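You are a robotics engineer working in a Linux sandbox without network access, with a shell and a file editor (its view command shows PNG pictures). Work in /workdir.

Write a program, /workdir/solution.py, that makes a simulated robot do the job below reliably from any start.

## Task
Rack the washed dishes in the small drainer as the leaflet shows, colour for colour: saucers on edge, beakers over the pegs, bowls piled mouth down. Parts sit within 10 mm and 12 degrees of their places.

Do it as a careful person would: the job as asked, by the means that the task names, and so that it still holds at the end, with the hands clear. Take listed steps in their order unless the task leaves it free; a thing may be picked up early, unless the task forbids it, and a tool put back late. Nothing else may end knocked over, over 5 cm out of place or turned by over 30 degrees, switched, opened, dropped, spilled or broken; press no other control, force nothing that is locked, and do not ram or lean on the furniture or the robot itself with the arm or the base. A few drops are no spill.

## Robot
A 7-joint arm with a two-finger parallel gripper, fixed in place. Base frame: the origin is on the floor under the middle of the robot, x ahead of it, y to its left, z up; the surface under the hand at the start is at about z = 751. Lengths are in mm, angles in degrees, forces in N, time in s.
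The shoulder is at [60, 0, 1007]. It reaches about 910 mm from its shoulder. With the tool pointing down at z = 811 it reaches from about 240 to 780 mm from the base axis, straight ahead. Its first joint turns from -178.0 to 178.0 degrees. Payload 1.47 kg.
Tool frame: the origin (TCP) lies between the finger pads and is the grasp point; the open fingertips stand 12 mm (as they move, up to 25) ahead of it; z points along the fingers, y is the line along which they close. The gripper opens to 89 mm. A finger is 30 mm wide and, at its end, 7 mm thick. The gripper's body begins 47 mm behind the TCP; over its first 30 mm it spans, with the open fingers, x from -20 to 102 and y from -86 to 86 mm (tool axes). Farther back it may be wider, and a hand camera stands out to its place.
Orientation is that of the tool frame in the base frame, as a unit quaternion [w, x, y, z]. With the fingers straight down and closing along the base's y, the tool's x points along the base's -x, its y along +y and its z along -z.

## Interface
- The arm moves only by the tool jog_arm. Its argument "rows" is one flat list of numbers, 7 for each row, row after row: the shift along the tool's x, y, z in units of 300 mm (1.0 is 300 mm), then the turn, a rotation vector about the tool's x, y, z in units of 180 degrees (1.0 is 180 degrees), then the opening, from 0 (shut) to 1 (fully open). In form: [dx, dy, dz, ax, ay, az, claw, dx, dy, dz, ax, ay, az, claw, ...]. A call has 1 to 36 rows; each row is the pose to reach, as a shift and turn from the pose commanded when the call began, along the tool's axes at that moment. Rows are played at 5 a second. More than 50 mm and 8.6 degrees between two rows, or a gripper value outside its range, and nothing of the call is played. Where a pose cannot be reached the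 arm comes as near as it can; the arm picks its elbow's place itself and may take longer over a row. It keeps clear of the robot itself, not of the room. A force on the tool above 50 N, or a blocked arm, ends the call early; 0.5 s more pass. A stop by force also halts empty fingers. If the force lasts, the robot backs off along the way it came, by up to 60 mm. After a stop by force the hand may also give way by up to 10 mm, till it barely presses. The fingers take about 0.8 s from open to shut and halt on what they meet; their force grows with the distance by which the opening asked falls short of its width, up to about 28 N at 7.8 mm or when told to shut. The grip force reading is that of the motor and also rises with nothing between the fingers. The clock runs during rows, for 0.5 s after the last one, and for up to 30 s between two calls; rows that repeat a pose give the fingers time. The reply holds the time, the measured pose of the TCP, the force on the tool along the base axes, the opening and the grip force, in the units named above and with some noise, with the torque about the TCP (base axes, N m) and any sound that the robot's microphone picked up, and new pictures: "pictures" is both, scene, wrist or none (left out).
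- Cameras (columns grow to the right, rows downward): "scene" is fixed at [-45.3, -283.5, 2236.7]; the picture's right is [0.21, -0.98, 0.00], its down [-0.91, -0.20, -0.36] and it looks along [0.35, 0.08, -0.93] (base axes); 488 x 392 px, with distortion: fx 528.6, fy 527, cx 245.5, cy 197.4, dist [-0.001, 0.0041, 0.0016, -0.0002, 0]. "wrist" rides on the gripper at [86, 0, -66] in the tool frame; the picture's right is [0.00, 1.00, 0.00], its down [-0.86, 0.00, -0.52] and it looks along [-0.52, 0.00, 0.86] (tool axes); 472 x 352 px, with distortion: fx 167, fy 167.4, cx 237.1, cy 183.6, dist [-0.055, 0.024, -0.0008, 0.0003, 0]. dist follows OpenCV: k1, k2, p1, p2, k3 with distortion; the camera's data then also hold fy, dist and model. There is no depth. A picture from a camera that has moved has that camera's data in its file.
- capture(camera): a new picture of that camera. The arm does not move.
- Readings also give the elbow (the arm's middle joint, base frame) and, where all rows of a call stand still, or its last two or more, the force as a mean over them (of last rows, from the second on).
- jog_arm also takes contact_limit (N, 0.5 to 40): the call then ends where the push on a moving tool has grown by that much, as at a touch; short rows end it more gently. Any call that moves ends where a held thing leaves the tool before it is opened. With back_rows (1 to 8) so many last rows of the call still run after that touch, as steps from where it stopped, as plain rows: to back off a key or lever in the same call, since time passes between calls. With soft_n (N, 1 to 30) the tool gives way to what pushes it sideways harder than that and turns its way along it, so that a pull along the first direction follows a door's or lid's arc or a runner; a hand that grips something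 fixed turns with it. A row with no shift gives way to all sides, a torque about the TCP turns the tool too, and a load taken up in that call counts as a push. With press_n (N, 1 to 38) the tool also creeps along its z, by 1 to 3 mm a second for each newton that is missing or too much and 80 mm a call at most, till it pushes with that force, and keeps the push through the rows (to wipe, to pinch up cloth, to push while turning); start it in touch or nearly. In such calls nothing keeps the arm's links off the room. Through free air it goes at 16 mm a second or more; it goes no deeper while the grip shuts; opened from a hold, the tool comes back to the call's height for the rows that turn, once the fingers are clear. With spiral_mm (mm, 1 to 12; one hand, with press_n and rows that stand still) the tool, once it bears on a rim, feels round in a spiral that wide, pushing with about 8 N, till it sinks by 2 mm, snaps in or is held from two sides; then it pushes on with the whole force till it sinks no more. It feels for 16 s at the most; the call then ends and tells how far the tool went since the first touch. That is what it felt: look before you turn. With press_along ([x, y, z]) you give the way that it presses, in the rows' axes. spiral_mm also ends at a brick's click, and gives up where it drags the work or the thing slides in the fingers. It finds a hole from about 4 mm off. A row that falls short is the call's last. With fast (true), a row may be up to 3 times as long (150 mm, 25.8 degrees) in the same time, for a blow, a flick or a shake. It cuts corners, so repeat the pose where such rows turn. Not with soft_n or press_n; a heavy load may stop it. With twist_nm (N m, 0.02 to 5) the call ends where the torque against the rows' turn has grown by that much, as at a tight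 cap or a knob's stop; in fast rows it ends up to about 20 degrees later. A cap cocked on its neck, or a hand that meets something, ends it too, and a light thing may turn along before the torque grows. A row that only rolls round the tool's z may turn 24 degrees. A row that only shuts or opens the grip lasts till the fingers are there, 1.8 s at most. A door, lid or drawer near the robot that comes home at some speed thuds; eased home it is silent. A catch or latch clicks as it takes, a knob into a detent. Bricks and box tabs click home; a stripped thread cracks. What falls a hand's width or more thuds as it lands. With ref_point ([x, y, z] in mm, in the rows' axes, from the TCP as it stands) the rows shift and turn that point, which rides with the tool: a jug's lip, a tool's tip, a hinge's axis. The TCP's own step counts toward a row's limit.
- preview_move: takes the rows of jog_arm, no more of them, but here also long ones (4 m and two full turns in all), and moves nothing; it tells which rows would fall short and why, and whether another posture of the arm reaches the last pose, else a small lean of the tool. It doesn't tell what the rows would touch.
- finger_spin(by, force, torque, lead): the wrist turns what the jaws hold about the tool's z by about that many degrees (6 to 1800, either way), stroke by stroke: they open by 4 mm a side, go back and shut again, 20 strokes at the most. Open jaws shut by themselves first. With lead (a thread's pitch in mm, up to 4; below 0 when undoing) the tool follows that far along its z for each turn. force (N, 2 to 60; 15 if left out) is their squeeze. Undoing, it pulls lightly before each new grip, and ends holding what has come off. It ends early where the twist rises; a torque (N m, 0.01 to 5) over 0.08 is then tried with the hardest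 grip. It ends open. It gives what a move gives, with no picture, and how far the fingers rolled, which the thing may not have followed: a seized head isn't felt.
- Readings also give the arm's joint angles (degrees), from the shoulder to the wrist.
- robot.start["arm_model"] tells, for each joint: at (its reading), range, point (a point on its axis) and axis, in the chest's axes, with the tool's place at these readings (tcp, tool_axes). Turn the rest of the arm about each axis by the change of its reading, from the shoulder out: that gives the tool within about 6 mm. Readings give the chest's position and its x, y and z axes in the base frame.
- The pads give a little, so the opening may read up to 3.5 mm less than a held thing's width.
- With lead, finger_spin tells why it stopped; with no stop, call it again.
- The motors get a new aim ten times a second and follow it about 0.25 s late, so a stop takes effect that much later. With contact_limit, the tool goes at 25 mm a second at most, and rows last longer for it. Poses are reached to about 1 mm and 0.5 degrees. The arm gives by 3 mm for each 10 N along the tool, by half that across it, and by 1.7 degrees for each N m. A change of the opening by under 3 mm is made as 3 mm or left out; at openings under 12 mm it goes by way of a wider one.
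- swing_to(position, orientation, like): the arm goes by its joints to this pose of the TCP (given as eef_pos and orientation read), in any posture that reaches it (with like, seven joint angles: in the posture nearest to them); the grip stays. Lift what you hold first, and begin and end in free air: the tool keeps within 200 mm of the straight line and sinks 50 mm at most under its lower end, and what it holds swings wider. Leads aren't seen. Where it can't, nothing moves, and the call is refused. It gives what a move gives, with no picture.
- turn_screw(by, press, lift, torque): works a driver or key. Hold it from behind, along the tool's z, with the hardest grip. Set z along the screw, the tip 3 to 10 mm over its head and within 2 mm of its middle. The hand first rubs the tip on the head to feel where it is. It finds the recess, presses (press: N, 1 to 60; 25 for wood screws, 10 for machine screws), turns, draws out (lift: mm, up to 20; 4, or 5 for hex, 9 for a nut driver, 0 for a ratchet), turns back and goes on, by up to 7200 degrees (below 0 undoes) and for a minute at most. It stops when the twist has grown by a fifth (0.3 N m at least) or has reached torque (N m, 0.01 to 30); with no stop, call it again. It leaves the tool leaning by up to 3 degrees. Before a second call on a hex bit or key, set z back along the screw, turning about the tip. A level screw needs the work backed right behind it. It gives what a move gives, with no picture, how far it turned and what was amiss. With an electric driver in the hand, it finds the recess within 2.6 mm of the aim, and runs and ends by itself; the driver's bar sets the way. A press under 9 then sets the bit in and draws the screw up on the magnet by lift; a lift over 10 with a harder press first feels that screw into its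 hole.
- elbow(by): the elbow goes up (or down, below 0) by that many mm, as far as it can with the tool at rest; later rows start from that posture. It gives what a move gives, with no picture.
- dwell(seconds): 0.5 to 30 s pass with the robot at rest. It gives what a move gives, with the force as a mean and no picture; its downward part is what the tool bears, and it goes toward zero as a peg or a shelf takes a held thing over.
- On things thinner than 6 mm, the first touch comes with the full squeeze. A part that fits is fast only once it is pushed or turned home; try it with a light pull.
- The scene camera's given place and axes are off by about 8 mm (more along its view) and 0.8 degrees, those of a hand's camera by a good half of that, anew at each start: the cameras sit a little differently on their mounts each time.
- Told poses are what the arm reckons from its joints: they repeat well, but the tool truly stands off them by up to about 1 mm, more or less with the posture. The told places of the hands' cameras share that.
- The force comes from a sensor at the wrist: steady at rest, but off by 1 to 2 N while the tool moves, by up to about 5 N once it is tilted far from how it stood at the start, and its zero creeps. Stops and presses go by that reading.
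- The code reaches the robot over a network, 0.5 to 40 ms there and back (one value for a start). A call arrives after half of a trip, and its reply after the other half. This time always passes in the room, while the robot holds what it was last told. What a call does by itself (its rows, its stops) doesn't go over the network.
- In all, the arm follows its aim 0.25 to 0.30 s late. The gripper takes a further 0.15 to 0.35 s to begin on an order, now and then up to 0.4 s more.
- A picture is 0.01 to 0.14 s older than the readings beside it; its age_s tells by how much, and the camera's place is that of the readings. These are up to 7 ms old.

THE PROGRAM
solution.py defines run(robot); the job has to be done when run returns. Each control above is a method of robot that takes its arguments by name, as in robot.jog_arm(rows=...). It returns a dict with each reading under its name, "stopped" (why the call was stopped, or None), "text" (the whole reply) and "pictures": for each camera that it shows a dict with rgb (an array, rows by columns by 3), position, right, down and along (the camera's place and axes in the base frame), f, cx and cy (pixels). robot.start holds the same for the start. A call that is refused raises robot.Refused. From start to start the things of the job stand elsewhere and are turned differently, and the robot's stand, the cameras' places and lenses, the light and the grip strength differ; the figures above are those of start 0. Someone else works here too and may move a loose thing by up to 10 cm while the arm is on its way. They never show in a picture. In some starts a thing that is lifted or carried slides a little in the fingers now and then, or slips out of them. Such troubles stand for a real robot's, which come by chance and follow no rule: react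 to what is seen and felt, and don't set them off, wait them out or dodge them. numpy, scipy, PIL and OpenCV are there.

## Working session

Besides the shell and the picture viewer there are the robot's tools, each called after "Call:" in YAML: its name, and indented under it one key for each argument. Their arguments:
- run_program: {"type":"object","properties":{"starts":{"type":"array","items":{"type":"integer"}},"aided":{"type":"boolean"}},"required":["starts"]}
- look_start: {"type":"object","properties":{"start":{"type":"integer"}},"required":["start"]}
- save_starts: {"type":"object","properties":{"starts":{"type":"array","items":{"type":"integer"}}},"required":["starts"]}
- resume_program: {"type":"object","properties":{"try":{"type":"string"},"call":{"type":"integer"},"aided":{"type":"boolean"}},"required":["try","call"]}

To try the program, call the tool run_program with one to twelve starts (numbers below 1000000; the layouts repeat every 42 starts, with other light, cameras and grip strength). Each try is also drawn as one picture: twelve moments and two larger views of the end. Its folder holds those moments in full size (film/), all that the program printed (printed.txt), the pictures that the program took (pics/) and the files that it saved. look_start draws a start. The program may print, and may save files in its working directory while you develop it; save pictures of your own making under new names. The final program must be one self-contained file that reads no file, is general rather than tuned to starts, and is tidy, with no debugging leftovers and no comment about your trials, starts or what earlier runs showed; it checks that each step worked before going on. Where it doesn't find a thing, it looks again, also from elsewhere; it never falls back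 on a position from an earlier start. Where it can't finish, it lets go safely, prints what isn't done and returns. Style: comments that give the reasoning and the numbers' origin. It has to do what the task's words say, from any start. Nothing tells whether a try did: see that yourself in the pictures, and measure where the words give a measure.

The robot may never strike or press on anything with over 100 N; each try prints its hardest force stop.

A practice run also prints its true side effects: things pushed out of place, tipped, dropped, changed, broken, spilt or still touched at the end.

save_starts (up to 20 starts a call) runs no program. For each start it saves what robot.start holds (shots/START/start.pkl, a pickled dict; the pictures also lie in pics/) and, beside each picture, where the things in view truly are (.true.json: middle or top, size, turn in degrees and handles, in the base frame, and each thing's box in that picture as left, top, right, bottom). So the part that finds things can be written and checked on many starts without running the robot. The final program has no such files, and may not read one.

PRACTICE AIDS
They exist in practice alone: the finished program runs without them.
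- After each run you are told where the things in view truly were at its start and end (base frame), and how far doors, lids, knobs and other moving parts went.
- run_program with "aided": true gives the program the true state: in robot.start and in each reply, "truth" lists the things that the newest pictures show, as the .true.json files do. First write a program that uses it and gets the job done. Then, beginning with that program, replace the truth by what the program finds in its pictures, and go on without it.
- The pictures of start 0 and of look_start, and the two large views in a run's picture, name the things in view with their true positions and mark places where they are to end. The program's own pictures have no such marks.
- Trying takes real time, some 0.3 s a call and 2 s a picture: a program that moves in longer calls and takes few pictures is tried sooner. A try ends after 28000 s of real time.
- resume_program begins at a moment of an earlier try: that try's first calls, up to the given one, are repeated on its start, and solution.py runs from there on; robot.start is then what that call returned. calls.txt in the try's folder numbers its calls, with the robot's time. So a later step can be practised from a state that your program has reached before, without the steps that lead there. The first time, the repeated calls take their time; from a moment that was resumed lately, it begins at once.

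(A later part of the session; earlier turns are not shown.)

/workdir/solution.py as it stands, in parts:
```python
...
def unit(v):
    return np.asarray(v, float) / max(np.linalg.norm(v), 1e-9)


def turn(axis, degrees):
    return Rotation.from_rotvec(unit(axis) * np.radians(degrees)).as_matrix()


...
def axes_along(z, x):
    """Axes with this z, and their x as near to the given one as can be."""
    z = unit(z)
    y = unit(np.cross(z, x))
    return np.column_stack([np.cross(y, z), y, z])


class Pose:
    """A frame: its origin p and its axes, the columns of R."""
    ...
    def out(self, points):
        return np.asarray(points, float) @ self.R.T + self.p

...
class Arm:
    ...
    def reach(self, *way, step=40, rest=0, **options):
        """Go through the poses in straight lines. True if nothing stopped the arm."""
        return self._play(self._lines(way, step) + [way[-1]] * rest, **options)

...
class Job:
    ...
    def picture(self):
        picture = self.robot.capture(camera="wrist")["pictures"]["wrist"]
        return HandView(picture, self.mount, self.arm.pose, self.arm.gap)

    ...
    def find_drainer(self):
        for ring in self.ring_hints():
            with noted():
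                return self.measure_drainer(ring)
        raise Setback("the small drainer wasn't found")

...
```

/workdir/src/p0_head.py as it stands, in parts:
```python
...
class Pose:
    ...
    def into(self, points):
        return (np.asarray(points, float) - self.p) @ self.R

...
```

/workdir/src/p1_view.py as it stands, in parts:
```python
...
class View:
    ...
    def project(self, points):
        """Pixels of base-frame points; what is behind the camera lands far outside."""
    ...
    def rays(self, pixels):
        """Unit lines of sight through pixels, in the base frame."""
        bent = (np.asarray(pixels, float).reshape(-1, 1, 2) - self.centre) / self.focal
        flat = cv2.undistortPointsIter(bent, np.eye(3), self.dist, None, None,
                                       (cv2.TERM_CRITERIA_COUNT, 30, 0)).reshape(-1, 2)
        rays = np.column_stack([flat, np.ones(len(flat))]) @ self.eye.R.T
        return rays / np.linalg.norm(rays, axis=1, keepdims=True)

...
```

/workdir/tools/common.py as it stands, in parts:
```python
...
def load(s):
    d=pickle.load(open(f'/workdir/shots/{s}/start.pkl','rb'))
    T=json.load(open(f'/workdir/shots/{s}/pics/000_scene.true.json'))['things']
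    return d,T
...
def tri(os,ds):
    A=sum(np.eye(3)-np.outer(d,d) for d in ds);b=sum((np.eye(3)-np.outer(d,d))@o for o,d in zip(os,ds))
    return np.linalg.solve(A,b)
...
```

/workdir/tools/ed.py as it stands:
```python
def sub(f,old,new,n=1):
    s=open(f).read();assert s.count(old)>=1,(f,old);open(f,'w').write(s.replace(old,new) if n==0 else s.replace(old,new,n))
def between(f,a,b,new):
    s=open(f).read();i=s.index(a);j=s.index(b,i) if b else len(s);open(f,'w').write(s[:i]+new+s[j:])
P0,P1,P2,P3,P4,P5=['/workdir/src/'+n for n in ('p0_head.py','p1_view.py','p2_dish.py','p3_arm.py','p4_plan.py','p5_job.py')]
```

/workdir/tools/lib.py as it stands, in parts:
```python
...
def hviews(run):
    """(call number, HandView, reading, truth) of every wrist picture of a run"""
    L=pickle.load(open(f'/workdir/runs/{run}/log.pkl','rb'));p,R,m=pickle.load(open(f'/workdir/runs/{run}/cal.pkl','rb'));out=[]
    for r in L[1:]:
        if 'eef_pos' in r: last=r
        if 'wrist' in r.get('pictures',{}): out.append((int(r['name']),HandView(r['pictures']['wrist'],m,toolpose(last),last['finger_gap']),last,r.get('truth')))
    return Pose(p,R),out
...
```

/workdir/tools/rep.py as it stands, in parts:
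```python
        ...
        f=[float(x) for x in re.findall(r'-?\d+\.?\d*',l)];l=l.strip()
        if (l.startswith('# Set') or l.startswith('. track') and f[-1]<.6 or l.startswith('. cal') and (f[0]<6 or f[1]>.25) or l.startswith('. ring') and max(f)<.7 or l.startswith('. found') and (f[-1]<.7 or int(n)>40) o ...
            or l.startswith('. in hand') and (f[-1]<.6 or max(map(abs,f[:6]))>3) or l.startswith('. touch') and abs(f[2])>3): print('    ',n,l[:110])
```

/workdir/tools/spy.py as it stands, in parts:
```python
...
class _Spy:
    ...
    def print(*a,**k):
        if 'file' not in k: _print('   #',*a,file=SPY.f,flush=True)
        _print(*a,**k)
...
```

Call:
run_program:
  starts: [3,8,10,11,12,13,14,15]
  aided: true

```text
start 3: the program ran to its end; ended at 461 s after 324 calls; force stops 0; side effects: none; picture: runs/016_start3/film.png
truly, at the start (base frame, mm): small steel drainer middle [375.0, 109.0, 799.0], turned -87.0 degrees; orange saucer middle [313.0, 506.0, 771.0], turned -87.0 degrees; green saucer middle [321.0, 367.0, 771.0], turned -47.0 degrees; orange saucer middle [469.0, 375.0, 771.0], turned -7.0 degrees; green saucer middle [461.0, 515.0, 771.0], turned 33.0 degrees; blue beaker middle [538.0, -129.0, 798.0], turned -87.0 degrees; blue beaker middle [543.0, -217.0, 798.0], turned -62.0 degrees; blue beaker middle [548.0, -305.0, 798.0], turned -37.0 degrees; blue beaker middle [448.0, -310.0, 798.0], turned -12.0 degrees; white dip bowl middle [430.0, -163.0, 782.0], turned -87.0 degrees; red dip bowl middle [324.0, -157.0, 782.0], turned -87.0 degrees; yellow dip bowl middle [337.0, -291.0, 782.0], turned -87.0 degrees; grey tray middle [391.0, 441.0, 761.0], turned -87.0 degrees
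truly, at the end (base frame, mm): small steel drainer middle [375.0, 109.0, 799.0], turned -87.0 degrees; orange saucer middle [313.0, 166.0, 823.0], turned -177.0 degrees; green saucer middle [311.0, 204.0, 823.0], turned -174.0 degrees; orange saucer middle [309.0, 242.0, 823.0], turned 0.0 degrees; green saucer middle [315.0, 128.0, 823.0], turned 2.0 degrees; blue beaker middle [424.0, 241.0, 818.0], turned -27.0 degrees; blue beaker middle [428.0, 155.0, 818.0], turned 13.0 degrees; blue beaker middle [438.0, -16.0, 818.0], turned -37.0 degrees; blue beaker middle [433.0, 70.0, 818.0], turned 78.0 degrees; red dip bowl middle [326.0, 17.0, 815.0], turned -56.0 degrees; yellow dip bowl middle [326.0, 15.0, 828.0], turned -42.0 degrees; cream tray middle [433.0, -223.0, 761.0], turned -87.0 degrees
Setback: stopped in row 6: the held thing left the tool; the commanded pose is now the measured one
Setback: the white bowl isn't where it was
All dishes are racked.

start 8: the program ran to its end; ended at 430 s after 299 calls; force stops 0; side effects: none; picture: runs/016_start8/film.png
truly, at the start (base frame, mm): small steel drainer middle [335.0, 405.0, 796.0], turned -33.0 degrees; orange saucer middle [-20.0, 593.0, 768.0], turned -33.0 degrees; green saucer middle [97.0, 516.0, 768.0], turned 7.0 degrees; orange saucer middle [178.0, 639.0, 768.0], turned 47.0 degrees; green saucer middle [61.0, 716.0, 768.0], turned 87.0 degrees; blue beaker middle [613.0, 384.0, 794.0], turned -33.0 degrees; blue beaker middle [687.0, 336.0, 794.0], turned -8.0 degrees; blue beaker middle [761.0, 288.0, 794.0], turned 17.0 degrees; blue beaker middle [706.0, 204.0, 794.0], turned 42.0 degrees; white dip bowl middle [577.0, 277.0, 778.0], turned -33.0 degrees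; red dip bowl middle [509.0, 195.0, 778.0], turned -33.0 degrees; yellow dip bowl middle [624.0, 127.0, 778.0], turned -33.0 degrees; grey tray middle [79.0, 616.0, 758.0], turned -33.0 degrees
truly, at the end (base frame, mm): small steel drainer middle [335.0, 405.0, 796.0], turned -33.0 degrees; orange saucer middle [254.0, 390.0, 819.0], turned -126.0 degrees; green saucer middle [222.0, 411.0, 819.0], turned -119.0 degrees; orange saucer middle [190.0, 432.0, 819.0], turned 54.0 degrees; green saucer middle [285.0, 369.0, 819.0], turned 55.0 degrees; blue beaker middle [258.0, 523.0, 814.0], turned 12.0 degrees; blue beaker middle [331.0, 476.0, 814.0], turned 52.0 degrees; blue beaker middle [473.0, 382.0, 814.0], turned 2.0 degrees; blue beaker middle [401.0, 429.0, 814.0], turned 42.0 degrees; white dip bowl middle [383.0, 310.0, 798.0], turned -19.0 degrees; red dip bowl middle [382.0, 310.0, 811.0], turned -18.0 degrees; yellow dip bowl middle [382.0, 310.0, 824.0], turned -3.0 degrees; cream tray middle [627.0, 244.0, 758.0], turned -33.0 degrees
Setback: the white bowl isn't where it was
All dishes are racked.

start 10: the program ran to its end; ended at 404 s after 283 calls; force stops 0; side effects: none; picture: runs/016_start10/film.png
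truly, at the start (base frame, mm): small steel drainer middle [462.0, 260.0, 800.0], turned -60.0 degrees; orange saucer middle [227.0, 585.0, 772.0], turned -60.0 degrees; green saucer middle [297.0, 465.0, 772.0], turned -20.0 degrees; orange saucer middle [425.0, 539.0, 772.0], turned 20.0 degrees; green saucer middle [354.0, 660.0, 772.0], turned 60.0 degrees; blue beaker middle [728.0, 107.0, 798.0], turned -62.0 degrees; blue beaker middle [769.0, 29.0, 798.0], turned -37.0 degrees; blue beaker middle [811.0, -49.0, 798.0], turned -12.0 degrees; blue beaker middle [722.0, -96.0, 798.0], turned 13.0 degrees; white dip bowl middle [644.0, 31.0, 782.0], turned -62.0 degrees; red dip bowl middle [545.0, -8.0, 782.0], turned -62.0 degrees; yellow dip bowl middle [613.0, -124.0, 782.0], turned -62.0 degrees; grey tray middle [326.0, 562.0, 761.0], turned -60.0 degrees
truly, at the end (base frame, mm): small steel drainer middle [462.0, 260.0, 800.0], turned -60.0 degrees; orange saucer middle [382.0, 282.0, 823.0], turned -148.0 degrees; green saucer middle [363.0, 315.0, 823.0], turned -147.0 degrees; orange saucer middle [343.0, 348.0, 823.0], turned 27.0 degrees; green saucer middle [400.0, 249.0, 823.0], turned 28.0 degrees; blue beaker middle [445.0, 399.0, 818.0], turned -17.0 degrees; blue beaker middle [488.0, 325.0, 818.0], turned 38.0 degrees; blue beaker middle [576.0, 177.0, 818.0], turned -43.0 degrees; blue beaker middle [532.0, 251.0, 818.0], turned 28.0 degrees; white dip bowl middle [462.0, 153.0, 802.0], turned -46.0 degrees; red dip bowl middle [463.0, 153.0, 815.0], turned -47.0 degrees; yellow dip bowl middle [462.0, 152.0, 828.0], turned -33.0 degrees; cream tray middle [672.0, -23.0, 761.0], turned -62.0 degrees
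All dishes are racked.

start 11: the program ran to its end; ended at 409 s after 284 calls; force stops 0; side effects: none; picture: runs/016_start11/film.png
truly, at the start (base frame, mm): small steel drainer middle [399.0, 118.0, 798.0], turned -82.0 degrees; orange saucer middle [303.0, 509.0, 770.0], turned -82.0 degrees; green saucer middle [323.0, 370.0, 770.0], turned -42.0 degrees; orange saucer middle [470.0, 391.0, 770.0], turned -2.0 degrees; green saucer middle [450.0, 530.0, 770.0], turned 38.0 degrees; blue beaker middle [567.0, -112.0, 796.0], turned -79.0 degrees; blue beaker middle [583.0, -198.0, 796.0], turned -54.0 degrees; blue beaker middle [600.0, -285.0, 796.0], turned -29.0 degrees; blue beaker middle [501.0, -303.0, 796.0], turned -4.0 degrees; white dip bowl middle [464.0, -160.0, 780.0], turned -79.0 degrees; red dip bowl middle [358.0, -168.0, 780.0], turned -79.0 degrees; yellow dip bowl middle [388.0, -298.0, 780.0], turned -79.0 degrees; grey tray middle [387.0, 450.0, 760.0], turned -82.0 degrees
truly, at the end (base frame, mm): small steel drainer middle [399.0, 118.0, 798.0], turned -82.0 degrees; orange saucer middle [333.0, 170.0, 821.0], turned -172.0 degrees; green saucer middle [327.0, 208.0, 821.0], turned -169.0 degrees; orange saucer middle [323.0, 245.0, 821.0], turned 2.0 degrees; green saucer middle [338.0, 132.0, 821.0], turned 7.0 degrees; blue beaker middle [435.0, 255.0, 816.0], turned -34.0 degrees; blue beaker middle [448.0, 169.0, 816.0], turned 21.0 degrees; blue beaker middle [471.0, -1.0, 816.0], turned -29.0 degrees; blue beaker middle [460.0, 83.0, 816.0], turned 71.0 degrees; white dip bowl middle [359.0, 20.0, 800.0], turned -64.0 degrees; red dip bowl middle [358.0, 20.0, 813.0], turned -51.0 degrees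; yellow dip bowl middle [358.0, 22.0, 826.0], turned -35.0 degrees; cream tray middle [475.0, -219.0, 760.0], turned -79.0 degrees
All dishes are racked.

start 12: the program ran to its end; ended at 417 s after 286 calls; force stops 0; side effects: none; picture: runs/016_start12/film.png
truly, at the start (base frame, mm): small steel drainer middle [449.0, 189.0, 792.0], turned -59.0 degrees; orange saucer middle [210.0, 511.0, 764.0], turned -59.0 degrees; green saucer middle [282.0, 391.0, 764.0], turned -19.0 degrees; orange saucer middle [409.0, 468.0, 764.0], turned 21.0 degrees; green saucer middle [336.0, 588.0, 764.0], turned 61.0 degrees; blue beaker middle [705.0, 54.0, 791.0], turned -59.0 degrees; blue beaker middle [751.0, -21.0, 791.0], turned -34.0 degrees; blue beaker middle [796.0, -96.0, 791.0], turned -9.0 degrees; blue beaker middle [710.0, -148.0, 791.0], turned 16.0 degrees; white dip bowl middle [625.0, -26.0, 775.0], turned -59.0 degrees; red dip bowl middle [528.0, -71.0, 775.0], turned -59.0 degrees; yellow dip bowl middle [603.0, -182.0, 775.0], turned -59.0 degrees; grey tray middle [309.0, 489.0, 754.0], turned -59.0 degrees
truly, at the end (base frame, mm): small steel drainer middle [449.0, 189.0, 792.0], turned -59.0 degrees; orange saucer middle [368.0, 210.0, 816.0], turned -148.0 degrees; green saucer middle [349.0, 243.0, 816.0], turned -148.0 degrees; orange saucer middle [329.0, 275.0, 816.0], turned 28.0 degrees; green saucer middle [389.0, 178.0, 816.0], turned 31.0 degrees; blue beaker middle [431.0, 328.0, 811.0], turned -14.0 degrees; blue beaker middle [475.0, 255.0, 811.0], turned -38.0 degrees; blue beaker middle [564.0, 108.0, 811.0], turned -25.0 degrees; blue beaker middle [519.0, 181.0, 811.0], turned 31.0 degrees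; white dip bowl middle [451.0, 83.0, 795.0], turned -42.0 degrees; yellow dip bowl middle [452.0, 83.0, 821.0], turned -29.0 degrees; cream tray middle [656.0, -78.0, 754.0], turned -59.0 degrees
All dishes are racked.

start 13: the program ran to its end; ended at 430 s after 301 calls; force stops 0; side effects: none; picture: runs/016_start13/film.png
truly, at the start (base frame, mm): small steel drainer middle [415.0, -56.0, 798.0], turned -89.0 degrees; orange saucer middle [369.0, 344.0, 770.0], turned -89.0 degrees; green saucer middle [371.0, 204.0, 770.0], turned -49.0 degrees; orange saucer middle [519.0, 206.0, 770.0], turned -9.0 degrees; green saucer middle [517.0, 346.0, 770.0], turned 31.0 degrees; blue beaker middle [569.0, -300.0, 796.0], turned -89.0 degrees; blue beaker middle [570.0, -388.0, 796.0], turned -64.0 degrees; blue beaker middle [572.0, -476.0, 796.0], turned -39.0 degrees; blue beaker middle [472.0, -478.0, 796.0], turned -14.0 degrees; white dip bowl middle [459.0, -330.0, 780.0], turned -89.0 degrees; red dip bowl middle [353.0, -320.0, 780.0], turned -89.0 degrees; yellow dip bowl middle [361.0, -454.0, 780.0], turned -89.0 degrees
truly, at the end (base frame, mm): small steel drainer middle [415.0, -56.0, 798.0], turned -89.0 degrees; orange saucer middle [356.0, 4.0, 821.0], turned -178.0 degrees; green saucer middle [354.0, 41.0, 821.0], turned 1.0 degrees; orange saucer middle [354.0, 80.0, 821.0], turned -1.0 degrees; green saucer middle [357.0, -34.0, 821.0], turned 0.0 degrees; blue beaker middle [468.0, 75.0, 816.0], turned -44.0 degrees; blue beaker middle [470.0, -12.0, 816.0], turned -64.0 degrees; blue beaker middle [473.0, -183.0, 816.0], turned -39.0 degrees; blue beaker middle [471.0, -98.0, 816.0], turned 1.0 degrees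; yellow dip bowl middle [362.0, -149.0, 826.0], turned -59.0 degrees; cream tray middle [460.0, -390.0, 759.0], turned -89.0 degrees
Setback: the blue beaker isn't where it was
All dishes are racked.

start 14: the program ran to its end; ended at 419 s after 285 calls; force stops 0; side effects: none; picture: runs/016_start14/film.png
truly, at the start (base frame, mm): small steel drainer middle [397.0, -36.0, 801.0], turned -82.0 degrees; orange saucer middle [313.0, 359.0, 773.0], turned -83.0 degrees; green saucer middle [330.0, 220.0, 773.0], turned -43.0 degrees; orange saucer middle [477.0, 238.0, 773.0], turned -3.0 degrees; green saucer middle [460.0, 377.0, 773.0], turned 37.0 degrees; blue beaker middle [583.0, -268.0, 799.0], turned -85.0 degrees; blue beaker middle [591.0, -356.0, 799.0], turned -60.0 degrees; blue beaker middle [600.0, -443.0, 799.0], turned -35.0 degrees; blue beaker middle [500.0, -453.0, 799.0], turned -10.0 degrees; white dip bowl middle [476.0, -306.0, 783.0], turned -85.0 degrees; red dip bowl middle [370.0, -304.0, 783.0], turned -85.0 degrees; yellow dip bowl middle [388.0, -437.0, 783.0], turned -85.0 degrees; grey tray middle [395.0, 298.0, 763.0], turned -83.0 degrees
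truly, at the end (base frame, mm): small steel drainer middle [397.0, -36.0, 801.0], turned -82.0 degrees; orange saucer middle [331.0, 15.0, 824.0], turned -169.0 degrees; green saucer middle [325.0, 53.0, 824.0], turned -167.0 degrees; orange saucer middle [320.0, 91.0, 824.0], turned -174.0 degrees; green saucer middle [336.0, -22.0, 824.0], turned 8.0 degrees; blue beaker middle [433.0, 100.0, 819.0], turned -39.0 degrees; blue beaker middle [446.0, 15.0, 819.0], turned -60.0 degrees; blue beaker middle [472.0, -155.0, 819.0], turned -19.0 degrees; blue beaker middle [458.0, -69.0, 819.0], turned 9.0 degrees; yellow dip bowl middle [357.0, -134.0, 829.0], turned -50.0 degrees; cream tray middle [482.0, -366.0, 763.0], turned -85.0 degrees
All dishes are racked.

start 15: the program ran to its end; ended at 411 s after 286 calls; force stops 0; side effects: none; picture: runs/016_start15/film.png
truly, at the start (base frame, mm): small steel drainer middle [261.0, 461.0, 792.0], turned -32.0 degrees; orange saucer middle [-100.0, 637.0, 764.0], turned -32.0 degrees; green saucer middle [19.0, 564.0, 764.0], turned 8.0 degrees; orange saucer middle [96.0, 690.0, 764.0], turned 48.0 degrees; green saucer middle [-23.0, 763.0, 764.0], turned 88.0 degrees; blue beaker middle [564.0, 447.0, 791.0], turned -33.0 degrees; blue beaker middle [637.0, 399.0, 791.0], turned -8.0 degrees; blue beaker middle [711.0, 351.0, 791.0], turned 17.0 degrees; blue beaker middle [656.0, 267.0, 791.0], turned 42.0 degrees; white dip bowl middle [527.0, 340.0, 775.0], turned -33.0 degrees; red dip bowl middle [459.0, 257.0, 775.0], turned -33.0 degrees; yellow dip bowl middle [574.0, 189.0, 775.0], turned -33.0 degrees; cream tray middle [577.0, 307.0, 754.0], turned -33.0 degrees
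truly, at the end (base frame, mm): small steel drainer middle [261.0, 461.0, 792.0], turned -32.0 degrees; orange saucer middle [179.0, 443.0, 816.0], turned -123.0 degrees; green saucer middle [147.0, 462.0, 816.0], turned -120.0 degrees; orange saucer middle [115.0, 483.0, 816.0], turned 55.0 degrees; green saucer middle [212.0, 424.0, 816.0], turned 53.0 degrees; blue beaker middle [180.0, 576.0, 811.0], turned 11.0 degrees; blue beaker middle [253.0, 531.0, 811.0], turned 52.0 degrees; blue beaker middle [400.0, 442.0, 811.0], turned 2.0 degrees; blue beaker middle [327.0, 485.0, 811.0], turned 102.0 degrees; white dip bowl middle [311.0, 367.0, 795.0], turned -2.0 degrees; red dip bowl middle [311.0, 367.0, 808.0], turned -3.0 degrees; yellow dip bowl middle [311.0, 366.0, 821.0], turned 12.0 degrees; cream tray middle [577.0, 307.0, 754.0], turned -33.0 degrees
All dishes are racked.
```

```bash
cd /workdir/tools && python rep.py 016 | head -90
```

```text
016_start11 1/0 1/0 1/0 1/0 1/0 0/0 2/0 3/3 4/1 3/2 3/2 | elbow 1117 swings 2 noway 0 t 409.1
     222 . in hand [0.3 0.3 3.6] [ 0.5 -0.4 -0.4] 0.71 0.98
     268 . in hand [1.7 0.5 3.8] [0.4 0.6 0.6] 0.72 1.0
016_start10 0/0 0/0 0/0 1/0 1/0 2/0 1/0 4/2 3/2 3/2 4/3 | elbow 1124 swings 1 noway 0 t 403.6
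016_start15 1/0 1/0 1/0 1/0 1/0 1/0 1/0 3/2 3/2 4/2 4/3 | elbow 1116 swings 3 noway 0 t 411.2
016_start13 1/0 1/0 1/0 1/0 2/0 1/0 1/0 4/1 3/2 4/2 4/1 | elbow 1149 swings 6 noway 0 t 430.4
     58 . hover [0. 0. 0.] 1.0 0.0
     58 # Setback: the blue beaker isn't where it was
     63 . track blue beaker ([334.5, 150.7, 19.0], [0.0, 0.0, -1.0]) 1.0 0.0
     63 . track blue beaker ([334.5, 150.7, 19.0], [0.0, 0.0, -1.0]) 1.0 0.0
     63 . found blue beaker ([281.9, 145.5, 18.2], [-0.0, -0.0, -1.0]) 1.0
016_start12 1/0 1/0 1/0 1/0 1/0 1/0 2/0 3/2 3/1 3/1 2/1 | elbow 1111 swings 4 noway 0 t 417.4
     42 . in hand [-0.  -0.  -0.5] [ 0.1 -0.1 -0. ] 0.72 0.56
016_start8 0/0 1/0 1/0 1/0 1/0 1/0 1/0 3/2 3/2 3/5 3/2 | elbow 1135 swings 3 noway 0 t 429.6
     125 . hover [-0.   2.6 -0. ] 1.0 0.29
     125 # Setback: the white bowl isn't where it was
     130 . track white bowl ([272.7, 26.6, 4.1], [-0.02, -0.02, -1.0]) 1.0 0.24
     130 . track white bowl ([272.7, 26.6, 4.1], [-0.02, -0.02, -1.0]) 1.0 0.24
     130 . found white bowl ([333.4, 73.9, 4.8], [0.0, -0.0, -1.0]) 0.93
     262 . touch [ 1.6 -0.2  4.6] [1.0, -0.1, 0.2]
     283 . in hand [0.7 0.4 3.4] [0.5 0.  0. ] 0.71 1.0
016_start14 1/0 1/0 1/0 1/0 1/0 0/0 0/0 4/1 3/2 3/4 4/2 | elbow 1101 swings 3 noway 0 t 419.0
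     108 . in hand [ 0.3 -0.2 -0.6] [0.1 0.8 0. ] 0.69 0.5
016_start3 1/0 1/0 0/0 0/0 0/0 2/0 0/0 3/3 3/2 3/1 3/2 | elbow 1097 swings 2 noway 0 t 460.7
     70 # Setback: stopped in row 6: the held thing left the tool; the commanded pose is now the measured one
     75 . found blue beaker ([336.7, 150.1, 18.4], [0.0, -0.0, -1.0]) 1.0
     133 . in hand [ 0.3 -0.  -0.5] [ 0.1  0.3 -0. ] 0.71 0.59
     152 . hover [-1.5 -1.6  0. ] 1.0 0.07
     152 # Setback: the white bowl isn't where it was
     157 . track white bowl ([275.6, 40.2, 4.2], [0.0, -0.0, -1.0]) 1.0 0.08
     157 . track white bowl ([275.6, 40.2, 4.2], [0.0, -0.0, -1.0]) 1.0 0.08
     157 . found white bowl ([367.9, 37.2, 4.3], [-0.01, 0.0, -1.0]) 0.85
     261 . in hand [0.7 0.  3.6] [0.5 0.4 0.4] 0.67 0.97
     284 . in hand [1.5 0.  4.4] [0.6 0.7 0.7] 0.69 0.92
```

```bash
cd /workdir && ls runs/016_start8 runs/016_start8/film; python -c "
from PIL import Image;im=Image.open('runs/016_start8/film.png');print(im.size)"
```

```text
runs/016_start8:
cal.pkl
calls.txt
film
film.png
log.pkl
pics
printed.txt
solution.py
trace.txt

runs/016_start8/film:
00_0s.png
01_27s.png
02_49s.png
03_75s.png
04_102s.png
05_130s.png
06_153s.png
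07_192s.png
08_242s.png
09_302s.png
10_356s.png
11_430s.png
(1280, 1000)
```

View /workdir/runs/016_start8/film.png

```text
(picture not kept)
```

```bash
cd /workdir; ls . tools /tmp/*.png | tr '\n' ' '
```

```text
/tmp/a.png /tmp/j.png  .: NOTES.md pics runs shots solution.py src start0 tools v  tools: cal.py common.py ed.py grid.py hue.py j0.py leaf.py leaf2.py leaf3.py lib.py moves.py ortho.py ov.py plotj.py prof.py rep.py ring.py sauc.py show.py spy.py t1.py t2.py t3.py t4.py t5.py t6.py t7.py t8.py tab.py x1.py x2.py x3.py x4.py xlib.py 
```

```bash
cd /workdir && ls -la v | head -50; cat tools/leaf3.py | head -30
```

```text
total 14276
drwxr-xr-x 2 agent agent    4096 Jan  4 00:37 .
drwxr-xr-x 9 agent agent    4096 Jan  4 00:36 ..
-rw-r--r-- 1 agent agent 1128785 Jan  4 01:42 a.png
-rw-r--r-- 1 agent agent 2308157 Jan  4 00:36 b.png
-rw-r--r-- 1 agent agent    1322 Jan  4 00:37 cal.pkl
-rw-r--r-- 1 agent agent 3626528 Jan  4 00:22 leaf.png
-rw-r--r-- 1 agent agent 4197403 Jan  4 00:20 scene_grid.png
-rw-r--r-- 1 agent agent 3335561 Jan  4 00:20 wrist_grid.png
from common import *
L=runlog('006_start11');d,T=load(11);R,t=dframe(T)
p=pic(L['lf1'])
uv=np.array([(362.5,222.5),(697.5,233),(629,374.5),(393,367)])/2-.25
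r=ray(p,uv);n=np.c_[r@p['right'],r@p['down']]/(r@p['along'])[:,None]
H=cv2.getPerspectiveTransform(np.float32([[-175,106],[175,106],[175,-106],[-175,-106]]),np.float32(n))
def render(p,H,x0,x1,y0,y1,s):
    X,Y=np.meshgrid(np.arange(x0,x1,1/s),np.arange(y1,y0,-1/s))
    q=np.c_[X.ravel(),Y.ravel(),np.ones(X.size)]@H.T;q/=q[:,2:]
    u=proj(p,p['position']+q[:,:1]*p['right']+q[:,1:2]*p['down']+p['along']).astype(np.float32)
    return cv2.remap(p['rgb'],u[:,0].reshape(X.shape),u[:,1].reshape(X.shape),cv2.INTER_CUBIC)[:,:,::-1].copy()
im=render(p,H,-200,200,-130,130,2.5)
for x in range(-180,200,20):
    cv2.line(im,(int((x+200)*2.5),0),(int((x+200)*2.5),12),(0,0,255));cv2.putText(im,str(x),(int((x+200)*2.5)-14,645),0,.35,(0,0,255));cv2.line(im,(int((x+200)*2.5),610),(int((x+200)*2.5),632),(0,0,255))
for y in range(-120,130,20):
    cv2.line(im,(30,int((130-y)*2.5)),(60,int((130-y)*2.5)),(0,0,255));cv2.putText(im,str(y),(0,int((130-y)*2.5)+3),0,.35,(0,0,255))
b=cv2.resize(pic(L['lf2'])['rgb'][88:188,168:322,::-1],None,fx=6.5,fy=6.5,interpolation=cv2.INTER_CUBIC)
cv2.imwrite('/workdir/v/a.png',np.hstack([im,b[:650]]))
```

```bash
cd /workdir && cat tools/leaf.py | head -20; python - <<'E'
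import sys;sys.path.insert(0,'tools')
from common import *
for s in (11,3,13,14):
    d,T=load(s);print(s,[(t['name'],t['centre'],t.get('yaw'),t.get('size')) for t in T if 'leaf' in t['name'] or 'sheet' in t['name']])
ims=[cv2.imread(f'shots/{s}/pics/000_scene.png') for s in (3,13,14)]
cv2.imwrite('/tmp/a.png',np.hstack(ims))
E
```

```text
from common import *
obs={0:[None,(244,35),(225,121),(122,82)],2:[(0,131),(148,70),(181,147),(73,205)],5:[(42,38),(186,30),(204,114),(77,131)],10:[(42,38),(188,36),(193,132),(68,135)]}
C=[]
for k in range(4):
    os=[];ds=[]
    for s,o in obs.items():
        if o[k] is None: continue
        d,T=load(s);R,t=dframe(T);p=d['pictures']['scene']
        os.append(R.T@(p['position']-t));ds.append(R.T@ray(p,o[k])[0])
    C.append(tri(os,ds))
C=np.array(C);print(C.round())
ims=[]
for s in range(30):
    d,T=load(s);R,t=dframe(T);p=d['pictures']['scene']
    uv=proj(p,C@R.T+t)
    H=cv2.getPerspectiveTransform(np.float32(uv),np.float32([[20,20],[300,20],[300,220],[20,220]]))
    ims.append(cv2.warpPerspective(p['rgb'],H,(320,240),flags=cv2.INTER_CUBIC))
cv2.imwrite('/workdir/v/leaf.png',np.vstack([np.hstack(ims[i*6:i*6+6]) for i in range(5)])[:,:,::-1])
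11 []
3 []
13 []
14 []
```

View /tmp/a.png

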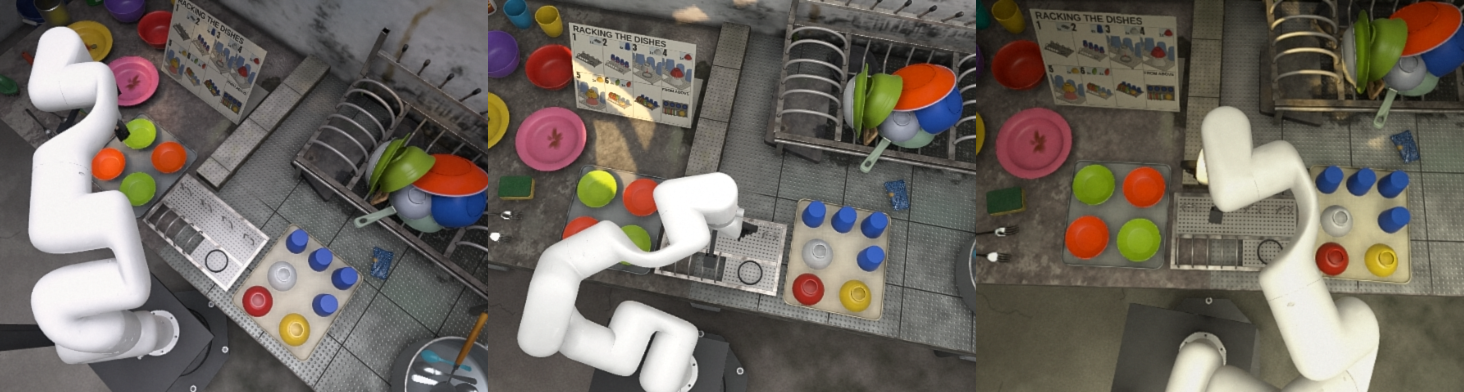

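```bash
cd /workdir/tools && python leaf.py > /tmp/C.txt; cat /tmp/C.txt; cat > xleaf.py <<E

def run(robot):
    job=Job(robot);job.find_drainer();arm=job.arm
    C=job.drainer.out(np.array($(python -c "
import re;v=[float(x) for x in re.findall(r'-?\d+',open('/tmp/C.txt').read())];print([v[i:i+3] for i in range(0,12,3)])"))-24*Z)
    n=unit(np.cross(C[1]-C[0],C[3]-C[0]));up=unit(C[0]-C[3])
    for u,v,d in ((.5,.5,260),(.4,.78,150),(.62,.78,150),(.87,.78,150)):
        s=C[0]+(C[1]-C[0])*u+(C[3]-C[0])*v
        R=axes_along(n,up)@turn(Y,12)
        cam=s-d*n
        arm.reach(Pose(cam-R@[86,0,-66],R),rest=2);job.picture()
E
cd ..; cat src/p*.py tools/xleaf.py tools/spy.py > solution.py
```

```text
[[-569.  576.  181.]
 [-159.  477.  286.]
 [-163.  344.   51.]
 [-511.  326.   85.]]
```

Call:
run_program:
  starts: [13]
  aided: true

```text
start 13: the program ran to its end; ended at 34 s after 23 calls; force stops 0; side effects: none; picture: runs/017_start13/film.png
truly, at the start (base frame, mm): small steel drainer middle [415.0, -56.0, 798.0], turned -89.0 degrees; orange saucer middle [369.0, 344.0, 770.0], turned -89.0 degrees; green saucer middle [371.0, 204.0, 770.0], turned -49.0 degrees; orange saucer middle [519.0, 206.0, 770.0], turned -9.0 degrees; green saucer middle [517.0, 346.0, 770.0], turned 31.0 degrees; blue beaker middle [569.0, -300.0, 796.0], turned -89.0 degrees; blue beaker middle [570.0, -388.0, 796.0], turned -64.0 degrees; blue beaker middle [572.0, -476.0, 796.0], turned -39.0 degrees; blue beaker middle [472.0, -478.0, 796.0], turned -14.0 degrees; white dip bowl middle [459.0, -330.0, 780.0], turned -89.0 degrees; red dip bowl middle [353.0, -320.0, 780.0], turned -89.0 degrees; yellow dip bowl middle [361.0, -454.0, 780.0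], turned -89.0 degrees
truly, at the end (base frame, mm): small steel drainer middle [415.0, -56.0, 798.0], turned -89.0 degrees; orange saucer middle [369.0, 344.0, 770.0], turned -89.0 degrees; green saucer middle [371.0, 204.0, 770.0], turned -49.0 degrees; orange saucer middle [519.0, 206.0, 770.0], turned -9.0 degrees; green saucer middle [517.0, 346.0, 770.0], turned 31.0 degrees; blue beaker middle [569.0, -300.0, 796.0], turned -89.0 degrees; blue beaker middle [570.0, -388.0, 796.0], turned -64.0 degrees; blue beaker middle [572.0, -476.0, 796.0], turned -39.0 degrees; blue beaker middle [472.0, -478.0, 796.0], turned -14.0 degrees; white dip bowl middle [459.0, -330.0, 780.0], turned -89.0 degrees; red dip bowl middle [353.0, -320.0, 780.0], turned -89.0 degrees; yellow dip bowl middle [361.0, -454.0, 780.0], turned -89.0 degrees; grey tray middle [444.0, 275.0, 759.0], turned -89.0 degrees; drainer leaflet middle [869.0, 308.0, 878.0], turned -90.0 degrees
```

```bash
cd /workdir/tools && python - <<'E'
from lib import *
import re
D,H=hviews('017_start13');v=[float(x) for x in re.findall(r'-?\d+',open('/tmp/C.txt').read())];C=D.out(np.reshape(v,(4,3))-24*Z)
ims=[]
for h,u in zip(H[-3:],(.38,.62,.87)):
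    U,V=np.meshgrid(np.linspace(u-.15,u+.15,560),np.linspace(.52,1.02,640))
    P=C[0]+(C[1]-C[0])*U[...,None]+(C[3]-C[0])*V[...,None]
    ims.append(np.clip(cv2.remap(h[1].rgb,h[1].project(P).astype(np.float32),None,cv2.INTER_CUBIC),0,255).astype(np.uint8)[:,:,::-1])
cv2.imwrite('/tmp/a.png',np.hstack(ims))
E
```

```text
(no output)
```

View /tmp/a.png

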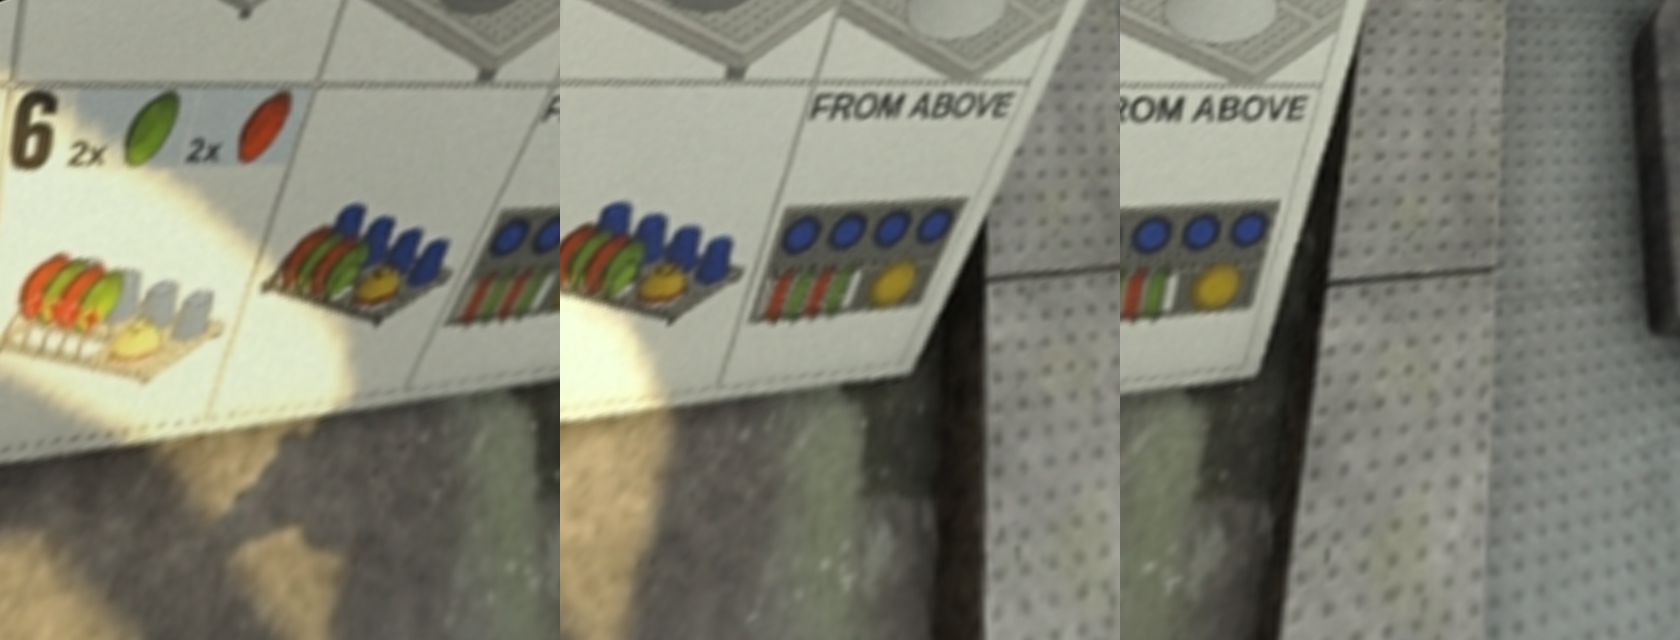

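```bash
cd /workdir/tools && python - <<'E'
from lib import *
D,H=hviews('017_start13');a,b=H[-3][1],H[-2][1]
sift=cv2.SIFT_create(contrastThreshold=.02);f=[sift.detectAndCompute(cv2.resize(v.rgb.mean(2).astype(np.uint8),None,fx=2,fy=2),None) for v in (a,b)]
m=[x for x,y in cv2.BFMatcher().knnMatch(f[0][1],f[1][1],k=2) if x.distance<.7*y.distance]
P=np.array([tri([a.eye.p,b.eye.p],[a.rays((np.array(f[0][0][x.queryIdx].pt)-.5)/2)[0],b.rays((np.array(f[1][0][x.trainIdx].pt)-.5)/2)[0]]) for x in m])
rng=np.random.default_rng(0);best=[]
for _ in range(500):
    q=P[rng.choice(len(P),3,False)];n=unit(np.cross(q[1]-q[0],q[2]-q[0]));g=P[np.abs((P-q[0])@n)<1.5]
    if len(g)>len(best) and abs(n[2])<.9 and n@n>.5: best=g
c=best.mean(0);n=np.linalg.svd(best-c)[2][2];n*=-np.sign(n[2]);print(len(best),len(P),D.into(c).round(1),(n@D.R).round(3))
R=axes_along(n,Z);U,V=np.meshgrid(np.arange(-150,200,.25),np.arange(40,-130,-.25))
Q=c+U[...,None]*R[:,1]+V[...,None]*R[:,0]
im=np.clip(cv2.remap(b.rgb,b.project(Q).astype(np.float32),None,cv2.INTER_CUBIC),0,255).astype(np.uint8)[:,:,::-1]
cv2.imwrite('/tmp/a.png',cv2.resize(im,None,fx=.5,fy=.5));pickle.dump((c,R),open('/tmp/leafplane.pkl','wb'))
E
```

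```text
67 235 [-386.7  -19.9 -685. ] [-0.     0.865 -0.502]
```

View /tmp/a.png

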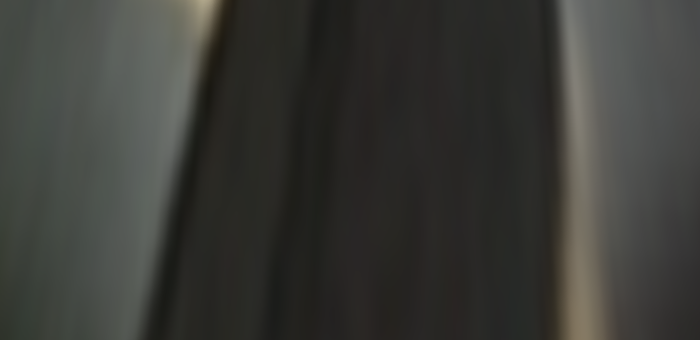

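```bash
cd /workdir/tools && cat > xleaf.py <<E

def run(robot):
    job=Job(robot);job.find_drainer();arm=job.arm
    L=Pose([869,308,878],axes_along([.866,0,-.5],Z))
    for u,v,d in ((-70,145,150),(-70,140,58),(-70,40,58),(-70,-58,58),(-22,-45,58)):
        R=L.R@turn(Y,-22)
        cam=L.out([u+15,v,-d])
        arm.reach(Pose(cam-R@[86,0,-66],R),rest=2,**({'contact_limit':3} if d<100 else {}));job.picture()
E
cd ..; cat src/p*.py tools/xleaf.py tools/spy.py > solution.py
```

```text
(no output)
```

Call:
run_program:
  starts: [13]
  aided: true

```text
start 13: the program ran to its end; ended at 35 s after 25 calls; force stops 0; side effects: none; picture: runs/018_start13/film.png
truly, at the start (base frame, mm): small steel drainer middle [415.0, -56.0, 798.0], turned -89.0 degrees; orange saucer middle [369.0, 344.0, 770.0], turned -89.0 degrees; green saucer middle [371.0, 204.0, 770.0], turned -49.0 degrees; orange saucer middle [519.0, 206.0, 770.0], turned -9.0 degrees; green saucer middle [517.0, 346.0, 770.0], turned 31.0 degrees; blue beaker middle [569.0, -300.0, 796.0], turned -89.0 degrees; blue beaker middle [570.0, -388.0, 796.0], turned -64.0 degrees; blue beaker middle [572.0, -476.0, 796.0], turned -39.0 degrees; blue beaker middle [472.0, -478.0, 796.0], turned -14.0 degrees; white dip bowl middle [459.0, -330.0, 780.0], turned -89.0 degrees; red dip bowl middle [353.0, -320.0, 780.0], turned -89.0 degrees; yellow dip bowl middle [361.0, -454.0, 780.0], turned -89.0 degrees
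truly, at the end (base frame, mm): small steel drainer middle [415.0, -56.0, 798.0], turned -89.0 degrees; orange saucer middle [369.0, 344.0, 770.0], turned -89.0 degrees; green saucer middle [371.0, 204.0, 770.0], turned -49.0 degrees; orange saucer middle [519.0, 206.0, 770.0], turned -9.0 degrees; green saucer middle [517.0, 346.0, 770.0], turned 31.0 degrees; blue beaker middle [569.0, -300.0, 796.0], turned -89.0 degrees; blue beaker middle [570.0, -388.0, 796.0], turned -64.0 degrees; blue beaker middle [572.0, -476.0, 796.0], turned -39.0 degrees; blue beaker middle [472.0, -478.0, 796.0], turned -14.0 degrees; white dip bowl middle [459.0, -330.0, 780.0], turned -89.0 degrees; red dip bowl middle [353.0, -320.0, 780.0], turned -89.0 degrees; yellow dip bowl middle [361.0, -454.0, 780.0], turned -89.0 degrees; drainer leaflet middle [869.0, 308.0, 878.0], turned -90.0 degrees; grey tray middle [444.0, 275.0, 759.0], turned -89.0 degrees; pink plate middle [645.0, 528.0, 770.0], turned -89.0 degrees; flat grinding stone middle [890.0, -201.0, 768.0], turned -89.0 degrees
```

```bash
cd /workdir/tools && tail -10 ../runs/018_start13/trace.txt | cut -c1-220; python - <<'E'
from lib import *
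D,H=hviews('018_start13');L=Pose([869,308,878],axes_along([.866,0,-.5],Z))
ims=[]
for h,u in zip(H[-4:-1],(148,50,-50)):
    U,V=np.meshgrid(np.linspace(u-55,u+55,550),np.linspace(0,-120,600))
    P=L.out(np.stack([V,U,0*U],-1))
    ims.append(np.clip(cv2.remap(h[1].rgb,h[1].project(P).astype(np.float32),None,cv2.INTER_CUBIC),0,255).astype(np.uint8)[:,:,::-1])
cv2.imwrite('/tmp/a.png',np.hstack(ims))
E
```

```text
16 jog_a 20 t 28.6 [683.7, 163.5, 801.5] F [0.0, 0.0, 0.2] gap 88.8 0.1 J [30, 36, -23, 110, -62, -4, 80] 
17 capture wrist
18 jog_a 6 t 32.1 [737.7, 166.7, 771.4] F [0.1, 0.1, 0.7] gap 88.8 0.0 J [20, 46, -12, 97, -56, 0, 70] stopped in row 3: TOUCH
19 capture wrist
20 jog_a 6 t 33.1 [737.5, 167.1, 771.4] F [0.8, 0.5, 2.1] gap 88.8 0.0 J [20, 46, -12, 97, -56, 0, 71] stopped in row 1: TOUCH
21 capture wrist
22 jog_a 9 t 34.2 [737.9, 169.8, 771.3] F [-0.4, 0.8, 3.2] gap 89.2 0.5 J [20, 46, -12, 97, -56, 0, 70] stopped in row 1: TOUCH
23 capture wrist
24 jog_a 9 t 35.3 [738.1, 170.7, 771.3] F [-1.8, -0.1, 3.4] gap 88.8 0.5 J [20, 46, -12, 97, -55, 0, 70] stopped in row 1: TOUCH
25 capture wrist
```

View /tmp/a.png

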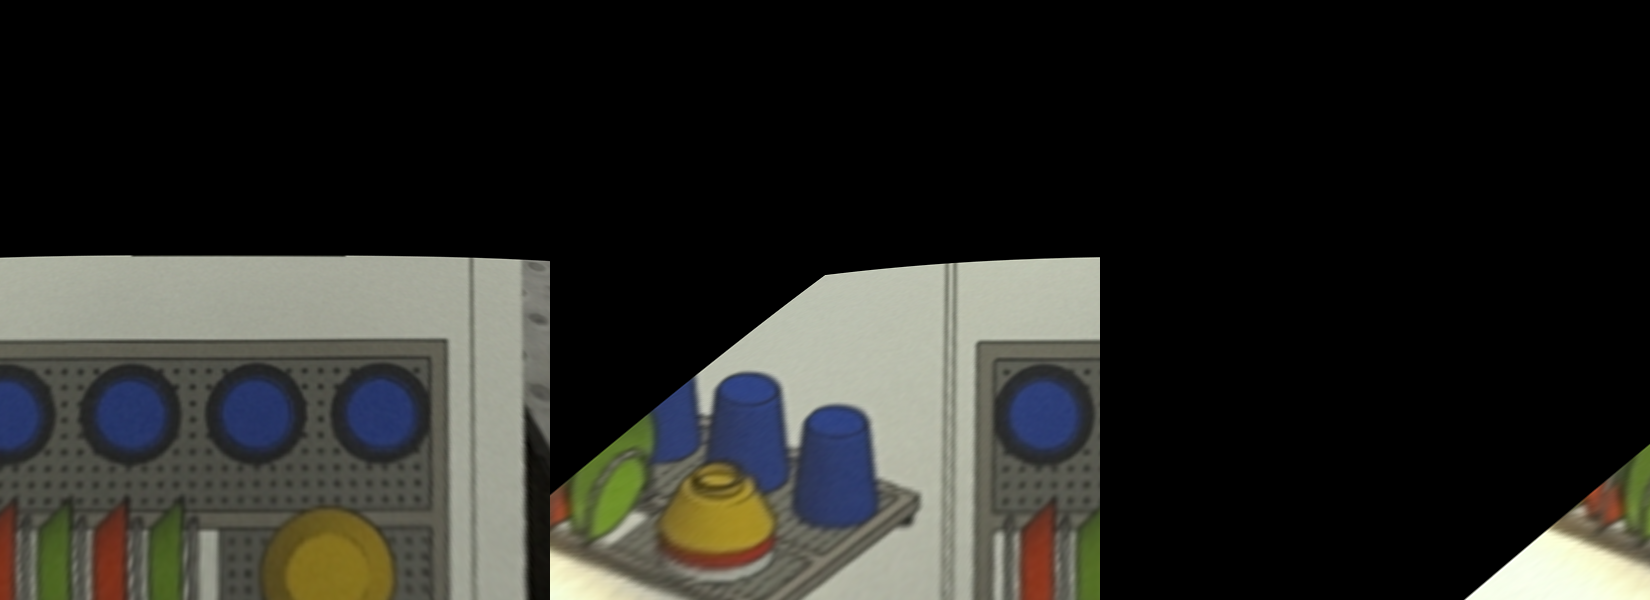

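```bash
cd /workdir; cat src/p*.py tools/spy.py > solution.py; rm -rf runs/017* runs/018*; python - <<'E'
import sys;sys.path.insert(0,'/workdir/tools')
from ed import *
f='tools/rep.py'
sub(f,"l.startswith('. track') and f[-1]<.6","l.startswith('. track') and .3<f[-1]<.6")
sub(f,"(f[-1]<.6 or np.hypot(*f[:2])>2)","f[-1]>.3 and (f[-1]<.65 or np.hypot(*f[:2])>2)")
sub(f,"(f[-1]<.6 or max(map(abs,f[:6]))>3)","(f[-1]<.55 or max(map(abs,f[:6]))>6)")
E
```

```text
(no output)
```

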